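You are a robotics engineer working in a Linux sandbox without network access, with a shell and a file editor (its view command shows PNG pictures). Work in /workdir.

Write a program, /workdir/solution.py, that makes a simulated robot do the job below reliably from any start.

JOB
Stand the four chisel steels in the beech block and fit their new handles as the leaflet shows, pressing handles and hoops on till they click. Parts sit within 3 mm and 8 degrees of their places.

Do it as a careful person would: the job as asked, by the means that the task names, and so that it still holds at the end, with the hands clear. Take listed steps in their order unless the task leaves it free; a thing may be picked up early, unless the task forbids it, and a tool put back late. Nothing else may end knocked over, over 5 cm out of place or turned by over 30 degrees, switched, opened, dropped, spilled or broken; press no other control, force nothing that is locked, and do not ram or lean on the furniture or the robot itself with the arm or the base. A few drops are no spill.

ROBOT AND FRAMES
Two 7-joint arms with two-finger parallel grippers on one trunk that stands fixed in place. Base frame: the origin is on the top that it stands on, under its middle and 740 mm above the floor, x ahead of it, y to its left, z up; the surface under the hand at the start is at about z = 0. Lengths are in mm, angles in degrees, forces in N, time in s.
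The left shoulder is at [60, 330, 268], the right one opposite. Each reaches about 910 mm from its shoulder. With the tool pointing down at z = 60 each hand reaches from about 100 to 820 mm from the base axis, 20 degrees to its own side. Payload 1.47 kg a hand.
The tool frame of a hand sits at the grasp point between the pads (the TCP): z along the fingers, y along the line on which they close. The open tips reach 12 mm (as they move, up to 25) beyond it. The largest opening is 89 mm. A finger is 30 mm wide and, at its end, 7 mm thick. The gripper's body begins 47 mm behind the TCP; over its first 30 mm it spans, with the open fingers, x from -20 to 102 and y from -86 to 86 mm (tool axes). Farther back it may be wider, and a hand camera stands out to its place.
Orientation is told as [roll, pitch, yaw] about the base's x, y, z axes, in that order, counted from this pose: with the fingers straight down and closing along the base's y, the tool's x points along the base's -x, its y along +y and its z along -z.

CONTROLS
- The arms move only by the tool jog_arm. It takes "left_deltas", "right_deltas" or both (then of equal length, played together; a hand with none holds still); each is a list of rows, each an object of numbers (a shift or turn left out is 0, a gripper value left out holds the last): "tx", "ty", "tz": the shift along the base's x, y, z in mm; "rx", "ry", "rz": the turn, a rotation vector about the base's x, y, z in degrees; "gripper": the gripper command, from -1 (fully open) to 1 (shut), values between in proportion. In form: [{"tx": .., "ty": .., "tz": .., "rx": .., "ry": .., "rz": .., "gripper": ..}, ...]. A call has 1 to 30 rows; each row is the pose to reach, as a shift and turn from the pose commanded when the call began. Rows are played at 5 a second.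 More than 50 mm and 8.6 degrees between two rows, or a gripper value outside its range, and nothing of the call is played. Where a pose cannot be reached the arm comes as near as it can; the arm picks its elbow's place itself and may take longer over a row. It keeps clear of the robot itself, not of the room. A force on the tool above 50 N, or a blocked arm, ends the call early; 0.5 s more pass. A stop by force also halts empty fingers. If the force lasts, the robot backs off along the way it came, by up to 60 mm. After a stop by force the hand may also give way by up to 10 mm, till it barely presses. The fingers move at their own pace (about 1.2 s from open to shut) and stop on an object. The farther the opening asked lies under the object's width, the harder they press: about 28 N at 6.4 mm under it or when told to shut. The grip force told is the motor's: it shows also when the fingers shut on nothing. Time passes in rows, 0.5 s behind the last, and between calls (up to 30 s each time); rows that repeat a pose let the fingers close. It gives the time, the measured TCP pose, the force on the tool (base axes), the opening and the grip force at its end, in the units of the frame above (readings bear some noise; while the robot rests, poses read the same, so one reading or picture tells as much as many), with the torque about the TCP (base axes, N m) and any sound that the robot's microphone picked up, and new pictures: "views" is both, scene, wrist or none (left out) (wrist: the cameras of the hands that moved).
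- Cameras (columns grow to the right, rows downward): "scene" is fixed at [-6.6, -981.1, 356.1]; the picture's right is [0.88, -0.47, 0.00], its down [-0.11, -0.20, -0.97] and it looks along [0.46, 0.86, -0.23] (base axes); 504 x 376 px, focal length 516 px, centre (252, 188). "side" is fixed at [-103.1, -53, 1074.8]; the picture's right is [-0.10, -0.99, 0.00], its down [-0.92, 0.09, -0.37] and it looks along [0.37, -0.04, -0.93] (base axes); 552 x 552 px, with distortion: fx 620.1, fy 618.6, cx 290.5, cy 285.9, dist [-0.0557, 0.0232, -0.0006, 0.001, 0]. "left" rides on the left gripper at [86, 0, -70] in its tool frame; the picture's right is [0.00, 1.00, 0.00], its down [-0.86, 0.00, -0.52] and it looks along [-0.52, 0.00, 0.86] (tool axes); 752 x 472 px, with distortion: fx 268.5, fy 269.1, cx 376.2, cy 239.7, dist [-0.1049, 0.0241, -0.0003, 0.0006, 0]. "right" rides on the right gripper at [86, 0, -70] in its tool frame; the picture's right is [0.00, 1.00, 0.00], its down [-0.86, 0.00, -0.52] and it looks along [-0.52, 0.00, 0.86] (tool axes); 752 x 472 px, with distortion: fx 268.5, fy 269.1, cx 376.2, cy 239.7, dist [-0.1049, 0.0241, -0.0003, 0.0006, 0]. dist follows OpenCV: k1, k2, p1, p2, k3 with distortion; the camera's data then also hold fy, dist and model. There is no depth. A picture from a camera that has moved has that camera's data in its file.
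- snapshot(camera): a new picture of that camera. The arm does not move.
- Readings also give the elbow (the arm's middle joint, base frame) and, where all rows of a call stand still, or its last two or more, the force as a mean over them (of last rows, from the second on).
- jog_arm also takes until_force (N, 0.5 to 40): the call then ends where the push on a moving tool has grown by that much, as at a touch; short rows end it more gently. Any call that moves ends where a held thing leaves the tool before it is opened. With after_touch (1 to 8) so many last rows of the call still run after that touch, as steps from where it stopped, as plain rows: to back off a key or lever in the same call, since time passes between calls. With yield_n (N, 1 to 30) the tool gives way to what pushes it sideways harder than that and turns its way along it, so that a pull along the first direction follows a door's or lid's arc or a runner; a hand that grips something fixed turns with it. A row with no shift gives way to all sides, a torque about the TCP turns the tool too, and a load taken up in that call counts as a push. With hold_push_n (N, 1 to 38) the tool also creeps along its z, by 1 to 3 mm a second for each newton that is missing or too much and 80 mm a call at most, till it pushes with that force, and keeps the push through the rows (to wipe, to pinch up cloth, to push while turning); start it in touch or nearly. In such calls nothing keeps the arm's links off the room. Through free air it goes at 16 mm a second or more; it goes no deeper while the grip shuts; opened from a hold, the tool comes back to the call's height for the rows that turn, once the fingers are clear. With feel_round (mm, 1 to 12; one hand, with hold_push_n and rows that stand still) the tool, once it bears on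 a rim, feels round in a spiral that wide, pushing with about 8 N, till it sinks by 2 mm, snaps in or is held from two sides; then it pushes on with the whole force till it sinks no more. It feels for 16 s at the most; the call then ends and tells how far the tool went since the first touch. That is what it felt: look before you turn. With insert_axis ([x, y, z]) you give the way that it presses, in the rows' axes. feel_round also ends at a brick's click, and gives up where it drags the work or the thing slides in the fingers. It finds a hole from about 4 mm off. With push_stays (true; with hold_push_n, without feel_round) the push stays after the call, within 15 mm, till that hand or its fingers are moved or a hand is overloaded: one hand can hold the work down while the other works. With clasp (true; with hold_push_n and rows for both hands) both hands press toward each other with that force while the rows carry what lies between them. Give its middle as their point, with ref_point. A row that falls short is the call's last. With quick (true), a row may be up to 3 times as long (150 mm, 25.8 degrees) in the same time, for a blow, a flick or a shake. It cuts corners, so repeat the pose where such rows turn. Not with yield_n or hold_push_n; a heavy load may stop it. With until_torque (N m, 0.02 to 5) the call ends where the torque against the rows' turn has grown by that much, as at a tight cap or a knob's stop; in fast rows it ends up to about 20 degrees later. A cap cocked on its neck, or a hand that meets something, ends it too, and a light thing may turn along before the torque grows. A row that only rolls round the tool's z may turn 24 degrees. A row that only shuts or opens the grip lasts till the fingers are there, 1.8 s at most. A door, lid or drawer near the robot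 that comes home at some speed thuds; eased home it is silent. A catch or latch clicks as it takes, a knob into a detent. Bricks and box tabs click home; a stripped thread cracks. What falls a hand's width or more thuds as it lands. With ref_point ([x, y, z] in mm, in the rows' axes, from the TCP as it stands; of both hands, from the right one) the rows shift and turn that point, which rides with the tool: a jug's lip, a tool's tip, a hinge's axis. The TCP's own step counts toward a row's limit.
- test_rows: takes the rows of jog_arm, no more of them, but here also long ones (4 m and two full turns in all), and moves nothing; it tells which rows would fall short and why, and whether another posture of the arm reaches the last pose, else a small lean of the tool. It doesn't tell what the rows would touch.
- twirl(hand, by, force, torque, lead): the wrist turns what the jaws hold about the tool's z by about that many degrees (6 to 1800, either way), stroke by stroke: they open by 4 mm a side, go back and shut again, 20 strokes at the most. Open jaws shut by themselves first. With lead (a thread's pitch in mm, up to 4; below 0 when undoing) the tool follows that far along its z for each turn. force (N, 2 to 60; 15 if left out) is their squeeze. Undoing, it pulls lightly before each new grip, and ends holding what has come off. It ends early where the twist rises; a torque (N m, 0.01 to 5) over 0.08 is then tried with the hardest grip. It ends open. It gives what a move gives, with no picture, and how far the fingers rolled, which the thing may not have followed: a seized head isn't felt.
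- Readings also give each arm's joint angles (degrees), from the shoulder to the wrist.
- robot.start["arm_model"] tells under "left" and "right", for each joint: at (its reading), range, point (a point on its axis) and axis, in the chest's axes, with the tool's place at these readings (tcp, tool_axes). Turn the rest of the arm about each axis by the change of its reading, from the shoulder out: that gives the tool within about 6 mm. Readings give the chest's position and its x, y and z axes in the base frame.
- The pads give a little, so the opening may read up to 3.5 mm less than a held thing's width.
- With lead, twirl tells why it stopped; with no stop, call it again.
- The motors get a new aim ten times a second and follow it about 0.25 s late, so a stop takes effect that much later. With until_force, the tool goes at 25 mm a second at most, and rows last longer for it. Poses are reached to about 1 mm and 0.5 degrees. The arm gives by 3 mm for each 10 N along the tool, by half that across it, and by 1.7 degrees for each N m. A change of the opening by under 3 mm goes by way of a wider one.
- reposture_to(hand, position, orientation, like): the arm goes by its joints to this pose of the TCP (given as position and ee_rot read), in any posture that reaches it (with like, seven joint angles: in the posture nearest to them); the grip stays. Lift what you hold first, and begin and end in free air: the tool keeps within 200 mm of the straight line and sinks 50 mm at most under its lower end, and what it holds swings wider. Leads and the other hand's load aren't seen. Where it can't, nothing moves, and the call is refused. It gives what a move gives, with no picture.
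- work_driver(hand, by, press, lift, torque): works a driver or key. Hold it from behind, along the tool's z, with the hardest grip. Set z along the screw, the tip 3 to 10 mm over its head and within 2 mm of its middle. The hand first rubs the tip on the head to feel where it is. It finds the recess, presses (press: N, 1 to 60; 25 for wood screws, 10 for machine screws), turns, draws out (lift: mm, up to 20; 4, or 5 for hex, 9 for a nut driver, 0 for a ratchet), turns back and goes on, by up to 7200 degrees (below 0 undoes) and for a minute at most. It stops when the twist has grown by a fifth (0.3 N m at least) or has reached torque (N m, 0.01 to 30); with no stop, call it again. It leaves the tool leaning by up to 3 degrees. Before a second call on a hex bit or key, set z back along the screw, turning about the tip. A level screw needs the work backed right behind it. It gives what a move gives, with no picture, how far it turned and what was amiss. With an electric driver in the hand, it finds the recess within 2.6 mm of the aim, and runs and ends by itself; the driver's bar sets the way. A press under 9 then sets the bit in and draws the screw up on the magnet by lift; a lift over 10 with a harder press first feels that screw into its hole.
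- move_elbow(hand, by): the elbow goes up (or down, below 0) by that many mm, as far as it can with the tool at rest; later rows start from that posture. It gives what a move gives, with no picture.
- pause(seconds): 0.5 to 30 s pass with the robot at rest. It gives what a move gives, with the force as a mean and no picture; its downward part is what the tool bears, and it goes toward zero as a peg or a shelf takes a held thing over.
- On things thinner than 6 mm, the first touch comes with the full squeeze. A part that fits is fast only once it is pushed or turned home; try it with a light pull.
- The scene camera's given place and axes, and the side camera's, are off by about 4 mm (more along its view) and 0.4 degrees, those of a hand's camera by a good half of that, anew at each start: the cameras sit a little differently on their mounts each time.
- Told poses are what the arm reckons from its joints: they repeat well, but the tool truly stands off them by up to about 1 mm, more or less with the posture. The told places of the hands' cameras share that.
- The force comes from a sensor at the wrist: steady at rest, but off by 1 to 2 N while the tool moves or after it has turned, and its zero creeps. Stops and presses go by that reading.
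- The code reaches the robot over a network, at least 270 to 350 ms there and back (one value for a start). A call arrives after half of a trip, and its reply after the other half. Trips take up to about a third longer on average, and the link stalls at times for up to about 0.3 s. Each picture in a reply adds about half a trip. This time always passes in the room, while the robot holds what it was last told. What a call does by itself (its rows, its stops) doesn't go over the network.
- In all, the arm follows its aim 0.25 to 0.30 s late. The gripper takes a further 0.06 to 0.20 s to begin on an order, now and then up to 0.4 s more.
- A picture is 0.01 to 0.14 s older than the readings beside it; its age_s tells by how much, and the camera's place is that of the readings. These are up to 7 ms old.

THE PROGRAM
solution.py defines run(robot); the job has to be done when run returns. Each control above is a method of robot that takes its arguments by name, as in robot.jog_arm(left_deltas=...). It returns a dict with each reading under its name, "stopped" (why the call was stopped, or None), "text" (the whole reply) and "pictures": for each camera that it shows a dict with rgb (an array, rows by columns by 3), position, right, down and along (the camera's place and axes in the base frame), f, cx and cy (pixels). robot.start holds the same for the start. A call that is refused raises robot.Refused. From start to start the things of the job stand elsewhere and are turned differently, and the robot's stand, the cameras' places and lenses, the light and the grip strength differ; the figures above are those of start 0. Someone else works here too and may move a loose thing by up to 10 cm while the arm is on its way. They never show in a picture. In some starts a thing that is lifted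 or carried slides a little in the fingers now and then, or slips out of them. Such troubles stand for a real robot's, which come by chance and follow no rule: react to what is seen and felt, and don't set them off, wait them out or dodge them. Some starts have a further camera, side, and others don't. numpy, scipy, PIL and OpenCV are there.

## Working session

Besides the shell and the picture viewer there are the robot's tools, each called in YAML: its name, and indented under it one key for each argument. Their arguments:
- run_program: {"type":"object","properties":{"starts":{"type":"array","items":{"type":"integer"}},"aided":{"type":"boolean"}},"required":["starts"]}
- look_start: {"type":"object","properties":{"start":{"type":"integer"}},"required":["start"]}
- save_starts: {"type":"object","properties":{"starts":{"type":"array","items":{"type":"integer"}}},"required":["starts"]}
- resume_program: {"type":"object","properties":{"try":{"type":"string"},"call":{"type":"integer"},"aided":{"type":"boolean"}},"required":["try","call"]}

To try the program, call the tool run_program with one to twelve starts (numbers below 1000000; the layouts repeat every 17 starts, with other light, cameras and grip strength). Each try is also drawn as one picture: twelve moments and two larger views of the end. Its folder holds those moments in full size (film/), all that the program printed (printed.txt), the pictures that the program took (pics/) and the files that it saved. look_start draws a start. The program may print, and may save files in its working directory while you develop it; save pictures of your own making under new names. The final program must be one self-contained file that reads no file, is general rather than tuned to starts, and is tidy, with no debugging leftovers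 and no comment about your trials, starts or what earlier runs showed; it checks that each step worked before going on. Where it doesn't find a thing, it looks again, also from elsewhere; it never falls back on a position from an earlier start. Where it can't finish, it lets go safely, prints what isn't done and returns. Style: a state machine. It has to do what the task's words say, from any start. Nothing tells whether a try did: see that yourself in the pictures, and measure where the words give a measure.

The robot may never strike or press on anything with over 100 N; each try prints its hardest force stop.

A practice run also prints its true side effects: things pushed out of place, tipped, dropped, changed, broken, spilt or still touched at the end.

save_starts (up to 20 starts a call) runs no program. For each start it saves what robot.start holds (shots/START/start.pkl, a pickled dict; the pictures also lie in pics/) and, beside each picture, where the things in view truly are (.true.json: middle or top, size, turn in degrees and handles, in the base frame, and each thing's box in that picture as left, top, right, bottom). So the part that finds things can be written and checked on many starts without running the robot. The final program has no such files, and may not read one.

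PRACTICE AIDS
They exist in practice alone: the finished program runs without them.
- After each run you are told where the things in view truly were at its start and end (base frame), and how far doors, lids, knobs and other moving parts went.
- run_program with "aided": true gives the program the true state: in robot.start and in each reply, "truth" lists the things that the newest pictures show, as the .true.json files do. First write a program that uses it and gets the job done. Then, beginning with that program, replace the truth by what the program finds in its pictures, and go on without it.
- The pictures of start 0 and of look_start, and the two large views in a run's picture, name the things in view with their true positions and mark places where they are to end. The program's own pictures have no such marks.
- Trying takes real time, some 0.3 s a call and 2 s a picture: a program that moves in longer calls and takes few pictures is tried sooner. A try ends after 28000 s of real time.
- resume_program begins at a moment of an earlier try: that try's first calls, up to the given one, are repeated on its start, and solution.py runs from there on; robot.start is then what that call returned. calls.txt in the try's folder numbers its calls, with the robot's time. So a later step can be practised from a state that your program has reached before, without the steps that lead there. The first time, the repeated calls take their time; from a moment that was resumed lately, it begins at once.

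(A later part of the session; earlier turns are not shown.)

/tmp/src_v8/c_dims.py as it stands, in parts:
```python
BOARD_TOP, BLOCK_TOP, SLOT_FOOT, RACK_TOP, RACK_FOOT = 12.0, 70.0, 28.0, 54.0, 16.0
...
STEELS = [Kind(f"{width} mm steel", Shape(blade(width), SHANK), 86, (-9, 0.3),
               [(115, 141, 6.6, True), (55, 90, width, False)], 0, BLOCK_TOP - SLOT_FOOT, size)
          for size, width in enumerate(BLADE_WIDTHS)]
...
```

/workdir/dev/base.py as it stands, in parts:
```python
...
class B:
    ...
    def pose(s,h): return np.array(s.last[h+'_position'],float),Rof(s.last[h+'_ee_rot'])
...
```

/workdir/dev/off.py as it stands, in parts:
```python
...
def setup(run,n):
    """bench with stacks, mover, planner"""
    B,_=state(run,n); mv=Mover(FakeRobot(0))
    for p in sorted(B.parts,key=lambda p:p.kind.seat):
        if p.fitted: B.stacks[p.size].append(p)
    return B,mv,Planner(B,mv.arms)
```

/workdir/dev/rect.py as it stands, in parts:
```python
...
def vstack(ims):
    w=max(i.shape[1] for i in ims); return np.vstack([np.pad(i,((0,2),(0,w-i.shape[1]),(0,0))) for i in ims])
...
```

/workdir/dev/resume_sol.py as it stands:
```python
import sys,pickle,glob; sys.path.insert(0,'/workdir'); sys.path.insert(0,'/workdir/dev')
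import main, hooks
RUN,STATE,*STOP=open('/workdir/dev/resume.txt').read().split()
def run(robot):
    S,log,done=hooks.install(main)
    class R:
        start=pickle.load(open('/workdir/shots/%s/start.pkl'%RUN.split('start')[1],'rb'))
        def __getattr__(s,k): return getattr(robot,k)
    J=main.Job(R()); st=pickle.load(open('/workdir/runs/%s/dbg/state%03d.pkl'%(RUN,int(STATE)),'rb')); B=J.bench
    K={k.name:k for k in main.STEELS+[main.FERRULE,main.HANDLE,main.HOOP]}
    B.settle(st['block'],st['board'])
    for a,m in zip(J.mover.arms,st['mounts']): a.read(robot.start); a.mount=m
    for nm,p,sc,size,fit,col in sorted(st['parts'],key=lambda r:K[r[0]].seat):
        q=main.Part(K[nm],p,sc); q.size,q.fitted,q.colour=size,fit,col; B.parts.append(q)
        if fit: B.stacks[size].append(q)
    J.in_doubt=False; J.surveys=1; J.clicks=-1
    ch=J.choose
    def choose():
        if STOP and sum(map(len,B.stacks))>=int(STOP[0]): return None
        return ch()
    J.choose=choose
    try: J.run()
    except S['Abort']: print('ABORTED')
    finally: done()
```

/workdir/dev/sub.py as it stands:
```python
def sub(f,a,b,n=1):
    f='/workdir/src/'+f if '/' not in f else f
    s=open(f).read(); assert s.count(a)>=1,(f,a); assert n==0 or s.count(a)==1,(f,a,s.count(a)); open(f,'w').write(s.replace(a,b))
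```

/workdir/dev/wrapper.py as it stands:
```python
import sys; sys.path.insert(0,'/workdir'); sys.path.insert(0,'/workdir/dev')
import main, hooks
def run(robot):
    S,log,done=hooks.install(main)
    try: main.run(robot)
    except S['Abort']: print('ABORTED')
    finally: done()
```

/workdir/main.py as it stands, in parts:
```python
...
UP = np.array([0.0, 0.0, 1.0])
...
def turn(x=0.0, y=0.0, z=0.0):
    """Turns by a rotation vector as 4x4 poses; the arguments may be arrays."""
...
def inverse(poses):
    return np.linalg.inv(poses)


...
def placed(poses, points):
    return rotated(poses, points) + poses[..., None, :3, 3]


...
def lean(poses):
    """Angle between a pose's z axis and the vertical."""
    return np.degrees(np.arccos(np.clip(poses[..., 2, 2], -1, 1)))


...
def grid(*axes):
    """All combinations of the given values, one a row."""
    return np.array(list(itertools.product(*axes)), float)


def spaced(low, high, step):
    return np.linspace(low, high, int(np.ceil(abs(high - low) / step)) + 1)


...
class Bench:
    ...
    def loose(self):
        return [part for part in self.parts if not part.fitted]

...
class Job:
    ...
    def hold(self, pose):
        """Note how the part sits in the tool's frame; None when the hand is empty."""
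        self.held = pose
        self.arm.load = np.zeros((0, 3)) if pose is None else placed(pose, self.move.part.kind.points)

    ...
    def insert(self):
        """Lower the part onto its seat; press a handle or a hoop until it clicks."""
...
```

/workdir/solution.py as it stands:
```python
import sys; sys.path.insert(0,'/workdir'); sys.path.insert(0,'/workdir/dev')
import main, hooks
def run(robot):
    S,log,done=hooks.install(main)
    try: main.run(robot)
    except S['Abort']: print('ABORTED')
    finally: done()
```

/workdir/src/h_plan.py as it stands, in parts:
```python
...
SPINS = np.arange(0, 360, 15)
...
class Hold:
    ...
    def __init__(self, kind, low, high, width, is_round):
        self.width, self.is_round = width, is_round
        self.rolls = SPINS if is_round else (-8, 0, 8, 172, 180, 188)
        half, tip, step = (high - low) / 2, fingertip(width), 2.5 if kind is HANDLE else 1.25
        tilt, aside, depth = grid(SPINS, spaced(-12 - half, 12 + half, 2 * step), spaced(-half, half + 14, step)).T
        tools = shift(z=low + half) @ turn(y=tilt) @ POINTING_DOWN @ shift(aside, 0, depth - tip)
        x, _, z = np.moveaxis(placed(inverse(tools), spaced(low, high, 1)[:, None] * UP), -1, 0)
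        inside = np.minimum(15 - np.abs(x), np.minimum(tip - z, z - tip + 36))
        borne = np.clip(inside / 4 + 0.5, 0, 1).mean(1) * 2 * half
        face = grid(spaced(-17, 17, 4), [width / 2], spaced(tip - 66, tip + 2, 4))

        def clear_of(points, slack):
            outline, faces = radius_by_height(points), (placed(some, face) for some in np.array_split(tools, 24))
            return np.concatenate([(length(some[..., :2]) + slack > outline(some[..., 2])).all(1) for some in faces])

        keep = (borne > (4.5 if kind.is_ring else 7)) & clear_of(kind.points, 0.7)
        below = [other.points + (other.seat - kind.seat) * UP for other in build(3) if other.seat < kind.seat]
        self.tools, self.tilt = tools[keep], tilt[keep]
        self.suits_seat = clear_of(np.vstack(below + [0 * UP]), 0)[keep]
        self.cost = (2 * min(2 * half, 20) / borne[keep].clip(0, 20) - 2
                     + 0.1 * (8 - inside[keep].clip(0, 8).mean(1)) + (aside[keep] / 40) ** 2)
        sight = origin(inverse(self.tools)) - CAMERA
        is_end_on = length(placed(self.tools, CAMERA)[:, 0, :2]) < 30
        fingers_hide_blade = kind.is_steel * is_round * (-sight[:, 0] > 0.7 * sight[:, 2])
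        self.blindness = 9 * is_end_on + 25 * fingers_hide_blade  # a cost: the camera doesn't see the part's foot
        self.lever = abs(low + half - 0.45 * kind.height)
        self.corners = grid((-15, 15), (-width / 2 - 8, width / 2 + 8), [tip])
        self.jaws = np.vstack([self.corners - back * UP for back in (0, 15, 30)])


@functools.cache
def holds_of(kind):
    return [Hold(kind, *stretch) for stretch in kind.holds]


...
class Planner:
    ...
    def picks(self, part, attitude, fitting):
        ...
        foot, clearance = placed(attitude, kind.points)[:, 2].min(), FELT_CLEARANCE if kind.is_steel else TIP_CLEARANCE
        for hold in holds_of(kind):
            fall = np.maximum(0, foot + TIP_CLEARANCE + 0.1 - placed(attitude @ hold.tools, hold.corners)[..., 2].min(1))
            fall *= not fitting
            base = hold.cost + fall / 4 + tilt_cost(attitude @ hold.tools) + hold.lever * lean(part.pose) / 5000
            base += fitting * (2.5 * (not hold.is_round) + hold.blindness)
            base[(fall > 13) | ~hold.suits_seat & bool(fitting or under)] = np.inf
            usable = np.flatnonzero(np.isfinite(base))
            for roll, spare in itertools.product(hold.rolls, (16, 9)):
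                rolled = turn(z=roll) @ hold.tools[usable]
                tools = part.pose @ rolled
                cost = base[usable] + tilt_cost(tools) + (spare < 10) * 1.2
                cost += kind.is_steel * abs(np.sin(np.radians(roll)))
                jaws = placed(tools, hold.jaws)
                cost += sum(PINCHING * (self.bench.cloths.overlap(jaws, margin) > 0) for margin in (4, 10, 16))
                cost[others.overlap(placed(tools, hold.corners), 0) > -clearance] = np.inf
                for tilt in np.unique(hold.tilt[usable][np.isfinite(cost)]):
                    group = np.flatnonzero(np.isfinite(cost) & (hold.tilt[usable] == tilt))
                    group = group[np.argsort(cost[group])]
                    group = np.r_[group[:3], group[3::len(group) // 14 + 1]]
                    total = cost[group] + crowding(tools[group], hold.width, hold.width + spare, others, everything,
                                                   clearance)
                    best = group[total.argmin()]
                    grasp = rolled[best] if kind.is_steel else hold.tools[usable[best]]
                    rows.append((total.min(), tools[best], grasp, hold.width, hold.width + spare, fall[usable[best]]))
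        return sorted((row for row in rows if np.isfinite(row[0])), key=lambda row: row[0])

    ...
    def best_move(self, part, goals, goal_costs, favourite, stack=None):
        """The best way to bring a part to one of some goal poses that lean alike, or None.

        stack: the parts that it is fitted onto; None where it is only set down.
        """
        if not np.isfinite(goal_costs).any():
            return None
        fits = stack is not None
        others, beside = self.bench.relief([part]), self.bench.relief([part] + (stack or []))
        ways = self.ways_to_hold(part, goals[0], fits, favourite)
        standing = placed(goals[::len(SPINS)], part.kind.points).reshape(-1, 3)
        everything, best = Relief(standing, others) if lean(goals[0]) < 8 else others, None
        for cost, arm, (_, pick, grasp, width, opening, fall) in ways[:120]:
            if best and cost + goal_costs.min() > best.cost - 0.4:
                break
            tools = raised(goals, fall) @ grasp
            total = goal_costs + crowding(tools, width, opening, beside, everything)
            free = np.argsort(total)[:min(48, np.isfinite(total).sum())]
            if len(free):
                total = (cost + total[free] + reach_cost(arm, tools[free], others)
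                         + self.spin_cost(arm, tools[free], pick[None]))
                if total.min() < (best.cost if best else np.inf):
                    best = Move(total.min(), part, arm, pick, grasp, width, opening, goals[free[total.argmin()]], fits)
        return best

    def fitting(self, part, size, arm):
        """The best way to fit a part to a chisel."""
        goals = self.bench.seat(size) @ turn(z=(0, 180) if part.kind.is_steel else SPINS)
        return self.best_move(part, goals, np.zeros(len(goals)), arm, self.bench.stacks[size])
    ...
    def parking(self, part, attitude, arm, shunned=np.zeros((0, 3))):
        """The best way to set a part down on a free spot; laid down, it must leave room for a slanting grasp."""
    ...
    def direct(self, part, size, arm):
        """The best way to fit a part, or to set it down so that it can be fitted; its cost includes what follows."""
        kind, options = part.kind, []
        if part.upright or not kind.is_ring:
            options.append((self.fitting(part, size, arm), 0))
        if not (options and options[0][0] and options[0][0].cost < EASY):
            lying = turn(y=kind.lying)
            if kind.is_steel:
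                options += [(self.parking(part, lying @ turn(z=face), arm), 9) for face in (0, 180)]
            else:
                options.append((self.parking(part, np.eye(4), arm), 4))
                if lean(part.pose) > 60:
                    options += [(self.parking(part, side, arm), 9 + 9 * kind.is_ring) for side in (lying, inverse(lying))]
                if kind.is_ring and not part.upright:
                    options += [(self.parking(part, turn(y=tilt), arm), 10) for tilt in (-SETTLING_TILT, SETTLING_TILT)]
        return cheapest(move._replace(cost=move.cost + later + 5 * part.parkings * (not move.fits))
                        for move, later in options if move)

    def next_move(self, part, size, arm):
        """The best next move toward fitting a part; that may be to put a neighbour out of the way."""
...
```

```bash
cd /workdir && python - <<'EOF'
import sys; sys.path.insert(0,'dev')
from sub import sub
sub('c_dims.py','''[(115, 141, 6.6, True), (55, 90, width, False)], 0, BLOCK_TOP - SLOT_FOOT, size)''','''[(115, 141, 6.6, True), (55, 90, width, False), (20, 55, width, False)], 0, BLOCK_TOP - SLOT_FOOT, size)''')
sub('h_plan.py','''self.rolls = SPINS if is_round else (-8, 0, 8, 172, 180, 188)''','''self.rolls = SPINS if is_round else grid((0, 180), (-16, -8, 0, 8, 16)).sum(1)''')
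sub('h_plan.py','''        self.suits_seat = clear_of(np.vstack(below + [0 * UP]), 0)[keep]
''','''        self.suits_seat = clear_of(np.vstack(below + [0 * UP]), 0)[keep] & (not kind.is_steel or low > kind.entry)
''')
EOF
bash dev/build.sh; cat > dev/t_177.py <<'EOF'
from off import *
for run,n in [('038_start177',k) for k in (90,112,159,203,241,303,358,447)]+[('038_start143',89),('038_start160',89)]:
    B,mv,P=setup(run,n); p=[p for p in B.loose() if p.kind is STEELS[3]][0]
    t=time.time(); m=P.next_move(p,3,mv.arms[0])
    roll=np.degrees(np.arcsin(p.pose[2,1]))
    if not m: print(n,'none',roll); continue
    print(n,'roll %.0f'%roll,m.part.kind.name,m.arm.name,'%.1f'%m.cost,m.fits,'w',m.width,m.opening,'at',placed(m.grasp,17*UP[None])[0].round(),'tilt %.0f slope %.0f'%(180-lean(m.pick),np.degrees(np.arcsin(m.pick[2,1]))),'%.1fs'%(time.time()-t))
EOF
cd dev; python t_177.py
```

```text
90 roll 31 30 mm steel left 18.7 False w 6.6 22.6 at [ -7.   2. 130.] tilt 16 slope 16 2.2s
112 roll 31 30 mm steel left 20.7 False w 6.6 22.6 at [ -8.   2. 130.] tilt 16 slope 16 1.2s
159 roll 30 30 mm steel left 20.4 False w 6.6 22.6 at [ -8.   2. 130.] tilt 15 slope 15 1.3s
203 roll 29 30 mm steel left 20.3 False w 6.6 22.6 at [ -8.   2. 130.] tilt 14 slope 14 1.3s
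241 none 29.675163643840886
303 roll 29 30 mm steel left 20.3 False w 6.6 22.6 at [ -8.   2. 130.] tilt 14 slope 14 1.3s
358 none 28.170811918169157
447 roll -1 30 mm steel right 12.7 True w 6.6 22.6 at [-10.  -3. 132.] tilt 43 slope 14 2.3s
89 roll 31 30 mm steel left 18.9 False w 6.6 22.6 at [ -6.   2. 136.] tilt 16 slope 16 1.6s
89 roll 0 30 mm steel left 16.9 False w 30 46 at [-7.  0. 38.] tilt 3 slope 0 2.2s
```

```bash
cd /workdir && python - <<'EOF'
import sys; sys.path.insert(0,'dev')
from sub import sub
sub('h_plan.py','''        self.rolls = SPINS if is_round else grid((0, 180), (-16, -8, 0, 8, 16)).sum(1)
''','')
sub('h_plan.py','''        self.jaws = np.vstack([self.corners - back * UP for back in (0, 15, 30)])
''','''        self.jaws = np.vstack([self.corners - back * UP for back in (0, 15, 30)])

    def rolls(self, fitting):
        """The rolls about the part's axis that are tried; a blade that is to be fitted is taken squarely."""
        most = 8 if fitting else 32
        return SPINS if self.is_round else grid((0, 180), spaced(-most, most, 8)).sum(1)
''')
sub('h_plan.py','itertools.product(hold.rolls, (16, 9))','itertools.product(hold.rolls(fitting), (16, 9))')
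sub('h_plan.py','grasp = rolled[best] if kind.is_steel else hold.tools[usable[best]]','grasp = rolled[best] if kind.is_steel and fitting else hold.tools[usable[best]]')
sub('h_plan.py','''goals[free[total.argmin()]], fits)
        return best
''','''goals[free[total.argmin()]], fits)
        if best and part.kind.is_steel and not self.in_hand:  # it is set down with the roll that it has between the pads
            grasp = inverse(part.pose) @ best.pick
            best = best._replace(grasp=grasp, goal=best.goal @ best.grasp @ inverse(grasp))
        return best
''')
sub('h_plan.py','''                options += [(self.parking(part, lying @ turn(z=face), arm), 9) for face in (0, 180)]
''','''                options.append((self.parking(part, lying, arm), 9))
''')
EOF
bash dev/build.sh; cd dev; python t_177.py
```

```text
90 roll 31 30 mm steel left 17.3 False w 30 46 at [-8.  3. 72.] tilt 7 slope 7 1.5s
112 roll 31 30 mm steel left 17.5 False w 30 46 at [-7.  3. 35.] tilt 7 slope 7 0.9s
159 roll 30 30 mm steel left 17.4 False w 30 46 at [-7.  3. 35.] tilt 6 slope 6 0.9s
203 roll 29 30 mm steel left 17.3 False w 30 46 at [-7.  3. 37.] tilt 5 slope 5 0.8s
241 roll 30 30 mm steel left 17.7 False w 30 46 at [-6.  2. 30.] tilt 6 slope 6 0.9s
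303 roll 29 30 mm steel left 17.2 False w 30 46 at [-6.  4. 33.] tilt 3 slope -3 0.8s
358 roll 28 30 mm steel left 17.2 False w 30 46 at [-7.  3. 33.] tilt 4 slope 4 0.8s
447 roll -1 30 mm steel right 12.7 True w 6.6 22.6 at [-10.  -3. 132.] tilt 43 slope 14 0.9s
89 roll 31 30 mm steel left 17.8 False w 6.6 15.6 at [ -1.   1. 131.] tilt 1 slope 1 1.0s
89 roll 0 30 mm steel left 16.9 False w 30 46 at [-7.  0. 37.] tilt 3 slope 0 0.9s
```

```bash
cd /workdir && python - <<'EOF'
import sys; sys.path.insert(0,'dev')
from sub import sub
sub('h_plan.py','''                options.append((self.parking(part, lying, arm), 9))
''','''                options += [(self.parking(part, lying @ turn(z=face), arm), 9) for face in (0, 180)]
''')
EOF
bash dev/build.sh; cd dev; python t_177.py; cd ..; grep -n 'ferrule stopped' -B8 -A6 runs/038_start177/log.txt | cut -c1-150 | head -40; grep -B3 -A8 'no way found' runs/038_start152/log.txt | cut -c1-150; sed -i "s#'/workdir/shots/%s/start.pkl'%RUN.split('start')\[1\]#'/workdir/shots/0/start.pkl'#" dev/resume_sol.py; echo "036_start152 70 5" > dev/resume.txt; sed -i 's/J.in_doubt=False; J.surveys=1/J.in_doubt=False; J.surveys=1; J.vain_surveys=0/' dev/resume_sol.py; cp dev/resume_sol.py solution.py
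```

```text
90 roll 31 30 mm steel left 17.3 False w 30 46 at [-8.  3. 72.] tilt 7 slope 7 2.1s
112 roll 31 30 mm steel left 17.5 False w 30 46 at [-7.  3. 35.] tilt 7 slope 7 1.6s
159 roll 30 30 mm steel left 17.4 False w 30 46 at [-7.  3. 35.] tilt 6 slope 6 1.5s
203 roll 29 30 mm steel left 17.3 False w 30 46 at [-7.  3. 37.] tilt 5 slope 5 1.5s
241 roll 30 30 mm steel left 17.7 False w 30 46 at [-6.  2. 30.] tilt 6 slope 6 1.4s
303 roll 29 30 mm steel left 17.2 False w 30 46 at [-6.  4. 33.] tilt 3 slope -3 1.4s
358 roll 28 30 mm steel left 17.2 False w 30 46 at [-7.  3. 33.] tilt 4 slope 4 1.3s
447 roll -1 30 mm steel right 12.7 True w 6.6 22.6 at [-10.  -3. 132.] tilt 43 slope 14 1.4s
89 roll 31 30 mm steel left 17.8 False w 6.6 15.6 at [ -1.   1. 131.] tilt 1 slope 1 1.7s
89 roll 0 30 mm steel left 16.9 False w 30 46 at [-7.  0. 37.] tilt 3 slope 0 1.5s
221-    orient ferrule lean 0  conv 0.13 -> 0.39 TRUE[0.8 1.3 1.2] t0
222-    plan ferrule right 2.6 fit +0 -1 w 23 39 z 38.5
223-    fit ferrule 1 0.65 [272.2 250.8  18.8] d [ 2.1  0.  -0. ] lean 0 TRUE[-1.2  1.2  1.2] t0
224-   #588 jog_arm 4  [271.9 250.5  38.1] F [ 0.   0.  -0.1] w 38.9
225-    held 0.51 [-0.3  1.1  1. ] [ 0.1 -1.1 -0. ] TRUE[-0.4  1.1  0.8] t2
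226-    sight_chisel 0.53 [ 1.7 -0.1 30. ] axis [1.8 0. ] [ 337.3 -217.6   99.7] TRUE[-1.3  0.6  0.3] t2 y-90
227-   #595 jog_arm 3 STOP row 7:  [ 339.7 -218.3  195.1] F [-1.1 -0.1  0.1] w 22.7
228-   #596 jog_arm 8 STOP row 3:  [ 340.1 -218.1  195.4] F [-1.5  0.   1. ] w 22.7
229:!! the ferrule stopped 29 mm short of its seat
230-    held 0.59 [ 0.5  0.4 -1.1] [ 0.  -1.8 -0. ] TRUE[1.6 1.3 2.1] t1
231-    sight_chisel 0.60 [ 1.1 -0.1 30. ] axis [1.8 0.1] [ 336.7 -217.6   99.7] TRUE[0.3 0.6 0.3] t2 y-90
232-   #602 jog_arm 3 STOP row 7:  [ 339.4 -216.8  196.5] F [-0.6 -0.1  0.5] w 22.7
233-   #603 jog_arm 8 STOP row 3:  [ 339.6 -216.8  196.6] F [-1.2 -0.3  1.2] w 22.7
234-   #604 jog_arm 14 STOP row 5:  [ 340.1 -216.6  196.8] F [-1.4 -0.5  1.7] w 22.7
235:!! the ferrule stopped 28 mm short of its seat
236-    held 0.52 [0.4 0.8 1.1] [ 0.2  0.4 -0. ] TRUE[-1.9  0.9  0.4] t1
237-    sight_chisel 0.48 [ 1.8  0.  30. ] axis [1.8 0.2] [ 337.5 -217.5   99.7] TRUE[-0.5  0.5  0.3] t2 y-90
238-   #610 jog_arm 3 STOP row 18:  [ 339.3 -216.3  166.2] F [-0.2  0.   0.3] w 22.7
239-    check 0.50 [ 3.5  0.9 78.6] axis [1.2 0.6] [ 339.2 -216.6  148.3] TRUE[-1.2 -0.4 -0.3] t2
240-#612 t1368 locate handle [ 447.6 -117.1   69.2] -> slot 0
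241-    fit handle 1 0.59 [ 448.  -116.8   68.6] d [ 0.4  0.3 -0.7] lean 0 TRUE[-1.  -0.2  0.4] t0
    orient handle lean 88  conv 0.00 -> 0.15 TRUE[ 0.8  0.2 -0. ] t88
    plan handle right 12.8 fit +58 -31 w 31.6 47.6 z 34.8
   #230 jog_arm 4  [  23.2 -107.8   34.8] F [0.2 0.2 0.3] w 47.6
!! carry: no way found for the right arm
#232 t536 recover
#232 t536 try_again
    held 0.78 [-0.3  0.6 -1.1] [ 0.4  0.1 -0. ] TRUE[ 0.4  0.2 -0.7] t2
    sight_chisel 0.55 [ 2.3 -0.6 78. ] axis [ 1.6 -0.4] [286.9  89.6 147.6] TRUE[ 0.1 -0.6  0.4] t2
   #239 jog_arm 3 STOP row 18:  heard: snap [303.6  76.2 222.7] F [-0.4  0.  -1.5] w 31.6
#241 t558 locate handle [ 204.4 -323.4   26.5] -> slot 3
    fit handle 1 0.79 [ 204.9 -323.9   26.9] d [ 0.5 -0.5  0.4] lean 88 TRUE[0.1 0.9 0.1] t88
    fit handle 2 0.78 [ 204.5 -323.4   25.8] d [-0.4  0.5 -1.1] lean 88 TRUE[0.5 0.4 1.2] t88
```

resume_program:
  try: "036_start152"
  call: 70
  aided: true

```text
start 152: the program ran to its end; ended at 584 s after 181 calls; force stops 0; side effects: none; picture: runs/039_start152/film.png
truly, at the start (base frame, mm): narrow chisel steel middle [419.0, 285.0, 88.0], turned -90.0 degrees; brass ferrule middle [278.0, 430.0, 20.0], turned 158.0 degrees; medium chisel steel middle [339.0, 365.0, 88.0], turned -90.0 degrees; brass ferrule middle [399.0, 161.0, 20.0], turned 119.0 degrees; wide chisel steel middle [419.0, 365.0, 88.0], turned -90.0 degrees; brass ferrule middle [248.0, 324.0, 20.0], turned -38.0 degrees; broadest chisel steel middle [569.0, 433.0, 7.0], turned -52.0 degrees; brass ferrule middle [130.0, 88.0, 8.0], turned -4.0 degrees; ash handle middle [281.0, -196.0, 69.0], turned -175.0 degrees; steel hoop middle [158.0, 2.0, 14.0], turned -103.0 degrees; boxwood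 handle middle [43.0, -96.0, 15.0], turned 139.0 degrees; steel hoop middle [426.0, -64.0, 18.0], turned 118.0 degrees; stained handle middle [380.0, -332.0, 69.0], turned -33.0 degrees; steel hoop middle [379.0, 115.0, 18.0], turned -19.0 degrees; walnut handle middle [205.0, -323.0, 27.0], turned 96.0 degrees; steel hoop middle [556.0, -208.0, 6.0], turned 122.0 degrees
truly, at the end (base frame, mm): narrow chisel steel middle [285.0, 167.0, 100.0], turned -85.0 degrees; brass ferrule middle [278.0, 430.0, 20.0], turned 158.0 degrees; medium chisel steel middle [286.0, 89.0, 100.0], turned -90.0 degrees; brass ferrule middle [286.0, 167.0, 148.0], turned 107.0 degrees; wide chisel steel middle [286.0, 11.0, 100.0], turned -90.0 degrees; brass ferrule middle [288.0, 88.0, 148.0], turned -142.0 degrees; broadest chisel steel middle [285.0, -67.0, 100.0], turned -90.0 degrees; brass ferrule middle [130.0, 88.0, 8.0], turned -4.0 degrees; ash handle middle [281.0, -196.0, 69.0], turned -175.0 degrees; steel hoop middle [158.0, 2.0, 14.0], turned -104.0 degrees; boxwood handle middle [43.0, -96.0, 15.0], turned 139.0 degrees; steel hoop middle [426.0, -64.0, 18.0], turned 118.0 degrees; stained handle middle [380.0, -332.0, 69.0], turned -33.0 degrees; steel hoop middle [379.0, 115.0, 18.0], turned -19.0 degrees; walnut handle middle [205.0, -323.0, 27.0], turned 96.0 degrees; steel hoop middle [556.0, -208.0, 6.0], turned 122.0 degrees
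#66 take: the left arm was stopped: stopped in row 6 (left hand): the held thing lef
#68 a 22 mm steel is not where it was
#173 the ferrule stopped 29 mm short of its seat
#181 Not done: handle in slot 1, hoop in slot 1, ferrule in slot 2, handle in slot 2,
3 troubles calls 181 t 583 cpu 73 MB 369
```

```bash
cd /workdir && cp dev/wrapper.py solution.py; grep -B6 -A16 '!! take' runs/038_start187/log.txt | grep -v -e is_in_place | sed 's/found.*\(30 ([^)]*)[0-9.]*\).*missing/found \1 missing/' | cut -c1-140; echo; grep -B7 -A3 -e '!! align' -e '!! carry' runs/038_start162/log.txt | cut -c1-140; grep -A7 'locate ferrule \[16' runs/038_start162/log.txt | cut -c1-200
```

```text
#89 t221 locate 30 mm steel [481.8  27.6  18.5] -> slot 3
    fit 30 mm steel 1 0.61 [482.7  27.7  18. ] d [ 0.8  0.1 -0.6] lean 86 TRUE[ 0.3 -1.7  1. ] t86 y-176
    fit 30 mm steel 2 0.62 [482.9  27.8  18.3] d [0.2 0.1 0.4] lean 86 TRUE[ 0.1 -1.8  0.7] t86 y-176
    plan 30 mm steel left 10.4 PARK [477.6 -88.6  13.4] -3 -4 w 30 46 z 40.2
   #100 jog_arm 4  [482.8  26.8  40.7] F [-0.1  0.   0.1] w 45.6
   #102 jog_arm  STOP row 6: the held thing left the tool; the commanded [482.4  27.1  88.4] F [ 0.   0.3 -0.1] w 0.0
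!! take: the left arm was stopped: stopped in row 6 (left hand): the held thing left the tool; the commanded pose is now the measured one ('
#102 t248 recover
!! a 30 mm steel is not where it was
#104 t252 search_nearby
    found 30 (482,27,85)0.55 missing []
#114 t280 locate 30 mm steel [482.7  27.4  17.9] -> slot 3
    fit 30 mm steel 1 0.40 [483.3  27.2  18.1] d [ 0.6 -0.2  0.2] lean 86 TRUE[-0.3 -1.2  0.9] t86 y-178
    fit 30 mm steel 2 0.55 [483.3  27.4  18.1] d [-0.   0.2  0. ] lean 86 TRUE[-0.3 -1.4  0.9] t86 y-178
    plan 30 mm steel left 10.7 PARK [477.6 -88.6  13.4] -3 -4 w 30 46 z 39.9
   #126 jog_arm 4  [483.5  26.9  39.5] F [-0.3 -0.1  0.2] w 46.0
    held 0.73 [-0.2 -0.1  0.1] [ 0.1 -0.7 -0.1] TRUE[ 0.1 -1.7  0.6] t86 y-165 my y14
   #133 jog_arm 3 STOP row 18:  [459.7 -20.3  40.3] F [-0.1  0.2  0.4] w 30.0
#135 t334 locate 30 mm steel [459.  -19.2  18.4] -> slot 3
    fit 30 mm steel 1 0.51 [458.5 -19.8  18.2] d [-0.5 -0.6 -0.2] lean 86 TRUE[ 1.5 -1.2  0.8] t86 y-165
    fit 30 mm steel 2 0.55 [458.8 -20.1  17.5] d [ 0.3 -0.3 -0.8] lean 86 TRUE[ 1.2 -0.9  1.5] t86 y-165

    sight_chisel 0.51 [ 1.9 -0.6 78. ] axis [ 1.6 -0.2] [336.9 187.8 148.1] TRUE[ 1.1  1.2 -0.1] t2
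   #233 jog_arm 3 STOP row 18:  heard: snap [340.6 188.9 217.8] F [ 0.6  0.1 -1.9] w 30.8
#235 t558 locate handle [329.4 -50.2  69.8] -> slot 2
    fit handle 1 0.64 [330.1 -50.3  69.3] d [ 0.6 -0.1 -0.5] lean 0 TRUE[-1.1  1.3 -0.3] t0
    plan handle right 0.2 fit +0 +0 w 31.6 47.6 z 88.0
    fit handle 1 0.71 [329.7 -50.8  69.3] d [-0.3 -0.5  0. ] lean 0 TRUE[-0.7  1.8 -0.3] t0
   #245 jog_arm 4  [327.7 -53.   87.9] F [-0.1  0.1 -0.2] w 47.6
!! align: the handle has left the fingers
#250 t594 recover
   #251 jog_arm   heard: thud [336.4 109.4 269. ] F [ 0.   0.1 -0.3] w 47.2
!! a handle is not where it was
--
#282 t673 locate handle [469.6 148.7  27.5] -> slot 2
    fit handle 1 0.62 [469.7 149.   27.6] d [0.  0.2 0. ] lean 88 TRUE[ 0.3  0.  -0.6] t87
    fit handle 2 0.66 [469.8 148.2  26.7] d [ 0.1 -0.8 -0.9] lean 88 TRUE[0.2 0.8 0.3] t87
    orient handle lean 88  conv 0.25 -> 0.27 TRUE[0.2 0.8 0.3] t87
    plan handle left 6.4 fit +42 -45 w 31.6 47.6 z 43.7
   #292 jog_arm 4  [465.3 130.6  43.4] F [0.1 0.2 0.1] w 47.2
   #296 jog_arm  STOP row 1: the held thing left the tool; the commanded [465.9 131.1  92. ] F [ 0.5 -0.1  1.2] w 0.0
!! carry: the left arm was stopped: stopped in row 1 (left hand): the held thing left the tool; the commanded pose is now the measured one (
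#296 t701 recover
!! a handle is not where it was
#298 t707 search_nearby
--
    fit hoop 1 0.74 [ 412.6 -144.    18.6] d [ 0.   0.1 -0.2] lean 0 TRUE[-0.6  1.  -0.6] t0
    fit hoop 2 0.74 [ 412.4 -145.1   18.5] d [-0.2 -1.1 -0.1] lean 0 TRUE[-0.4  2.1 -0.5] t0
    orient hoop lean 0  conv 0.00 -> 0.19 TRUE[-0.4  2.1 -0.5] t0
    plan hoop left 2.4 fit +0 +0 w 27.6 43.6 z 40.3
    fit hoop 1 0.76 [ 410.9 -143.4   18.6] d [-1.5  1.7  0.1] lean 0 TRUE[ 1.1  0.4 -0.6] t0
   #360 jog_arm 4  [ 410.6 -143.9   39.9] F [-0.2  0.2 -0.1] w 43.2
   #364 jog_arm  STOP row 1: the held thing left the tool; the commanded [ 410.6 -143.3   87.7] F [-0.1  0.2 -0.2] w 0.0
!! carry: the left arm was stopped: stopped in row 1 (left hand): the held thing left the tool; the commanded pose is now the measured one (
#364 t862 recover
!! a hoop is not where it was
#366 t866 search_nearby
#113 t282 locate ferrule [162.7 365.1   8.3] -> slot 0
    fit ferrule 1 0.70 [162.8 365.4   8. ] d [ 0.2  0.3 -0.3] lean 0 TRUE[0.2 1.6 0. ] t0
    REHEARSAL failed left [177.5 357.   72.8] (row 8: the arm would meet the robot's body; short by 15.0 mm and 7.0 degrees; no clear posture reaches the last pose fr [ -7.6 -44.5 -15.3 156.5  -5.   9
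    fit ferrule 2 0.70 [163.  365.2   8. ] d [ 0.2 -0.3 -0. ] lean 0 TRUE[-0.   1.8  0. ] t0
    orient ferrule lean 0  conv 0.00 -> 0.18 TRUE[-0.   1.8  0. ] t0
    plan ferrule left 7.1 fit -30 -30 w 23 39 z 33.5
    fit ferrule 1 0.68 [162.5 364.8   8. ] d [-0.5 -0.3  0. ] lean 0 TRUE[0.5 2.2 0. ] t0
   #124 jog_arm 4  [162.3 365.3  33.6] F [-0.2  0.1  0.1] w 39.2
```

```bash
cd /workdir && for f in runs/0[23]*/log.txt; do awk -v r=$(basename $(dirname $f)) '/plan /{p=$0} /held thing left the tool; the commanded \[|held thing left the tool; the commande heard/{sub(/ +plan /,"",p); sub(/PARK \[[^]]*\]/,"park",p); match($0,/row [0-9]+/); row=substr($0,RSTART,RLENGTH); match($0,/\[[^]]*\]/); print r, p, "|", row, substr($0,RSTART,RLENGTH)}' $f; done | cut -c1-120 | tail -60; ls runs/0[23]*/log.txt | wc -l
```

```text
020_start51 handle right 17.7 park -32 -32 w 31.6 47.6 | row 6 [ 149.2 -247.7   80.1]
023_start68 hoop right 2.7 fit +0 -1 w 27.6 43.6 | row 1 [ 289.4 -459.2   89.1]
023_start69 10 mm steel left 0.9 fit +0 +0 w 6.6 22.6 | row 6 [417.1 386.2 204.5]
023_start69 handle right 1.0 fit +0 +0 w 31.6 47.6 | row 12 [353.5 139.3 244.8]
023_start73 16 mm steel left 0.3 fit +0 +0 w 6.6 22.6 | row 6 [386.6 214.2 203.6]
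023_start74 30 mm steel right 15.1 park +8 -8 w 30 46 | row 3 [201.8 158.7  40.9]
023_start74 30 mm steel left 20.2 park -29 -34 w 6.6 22.6 | row 9 [275.8 154.2 270.7]
023_start74 30 mm steel left 21.5 park -27 -34 w 6.6 22.6 | row 12 [383.3 162.9 207.9]
027_start74 30 mm steel left 8.0 fit +41 -45 w 30 46 z 41.5 | row 7 [446.9  86.3 174.3]
028_start77 hoop left 5.7 fit -29 -31 w 27.6 43.6 z 32.1 | row 6 [126.1 208.1  80.5]
028_start79 ferrule left 5.6 fit +0 +0 w 23 39 z 46.2 | row 6 [197.5  15.2  94.5]
028_start79 handle right 0.0 fit +0 +0 w 31.6 47.6 z 87.3 | row 9 [285.3 -40.5 268.8]
028_start83 30 mm steel left 9.2 fit +43 -45 w 6.6 22.6 z 41.6 | row 7 [337.8 302.7 196.9]
028_start84 hoop right 7.0 fit -30 -32 w 27.6 43.6 z 32.1 | row 1 [ 558.8 -211.8   81.7]
028_start92 30 mm steel right 17.3 fit -30 +59 w 6.6 15.6 z 32.5 | row 20 [ 359.6 -223.6  236.4]
029_start101 ferrule left 2.6 fit -15 -14 w 23 39 z 43.2 | row 17 [333.8  11.6 215. ]
029_start104 hoop right 8.4 park -10 +30 w 27.6 43.6 z 32.6 | row 4 [ 469.9 -139.6   56. ]
029_start86 30 mm steel left 8.2 fit +41 -45 w 6.6 22.6 z 42.7 | row 6 [450.4 155.3  90.8]
029_start88 10 mm steel left 0.4 fit +0 +0 w 6.6 22.6 z 155.0 | row 6 [466.5 233.6 203.6]
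029_start93 ferrule left 0.8 fit +0 +1 w 23 39 z 27.7 | row 18 [282.1 -65.8 221.2]
029_start93 hoop right 6.3 fit -30 -30 w 27.6 43.6 z 32.1 | row 1 [  83.8 -206.1   80.7]
036_start139 30 mm steel left 16.8 park -16 -24 w 6.6 22.6 z 46.1 | row 3 [214.3 150.2 131. ]
036_start152 16 mm steel left 0.6 fit +0 +0 w 6.6 22.6 z 154.9 | row 5 [348.8 310.1 213.6]
036_start152 30 mm steel left 11.7 park -3 -4 w 30 46 z 28.5 | row 7 [568.1 432.4  76.6]
036_start162 hoop right 1.8 fit +0 +1 w 27.6 43.6 z 28.1 | row 10 [410.5 -96.9 249.1]
038_start162 handle left 6.4 fit +42 -45 w 31.6 47.6 z 43.7 | row 1 [465.9 131.1  92. ]
038_start162 hoop left 2.4 fit +0 +0 w 27.6 43.6 z 40.3 | row 1 [ 410.6 -143.3   87.7]
038_start177 30 mm steel left 18.1 park +14 -15 w 6.6 22.6 z 32.8 | row 5 [445.1 315.4  71.6]
038_start187 30 mm steel left 10.4 park -3 -4 w 30 46 z 40.2 | row 6 [482.4  27.1  88.4]
039_start152 22 mm steel left 0.5 fit +0 +0 w 6.6 22.6 z 154.9 | row 6 [416.7 366.3 203.1]
70
```

```bash
cd /workdir; ls; wc -l src/*.py main.py solution.py; cat dev/build.sh; ls runs | tail -8
```

```text
__pycache__
dev
main.py
pics
runs
shots
solution.py
src
start0
   103 src/a_head.py
   135 src/b_shapes.py
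   161 src/c_dims.py
   276 src/d_view.py
   161 src/e_arm.py
   543 src/f_bench.py
   168 src/g_mover.py
   313 src/h_plan.py
   454 src/i_job.py
  2314 main.py
     7 solution.py
  4635 total
#!/bin/bash
cd /workdir; cat src/[a-z]_*.py > main.py
038_start177
038_start180
038_start187
038_start189
038_start190
038_start192
038_start193
039_start152
```

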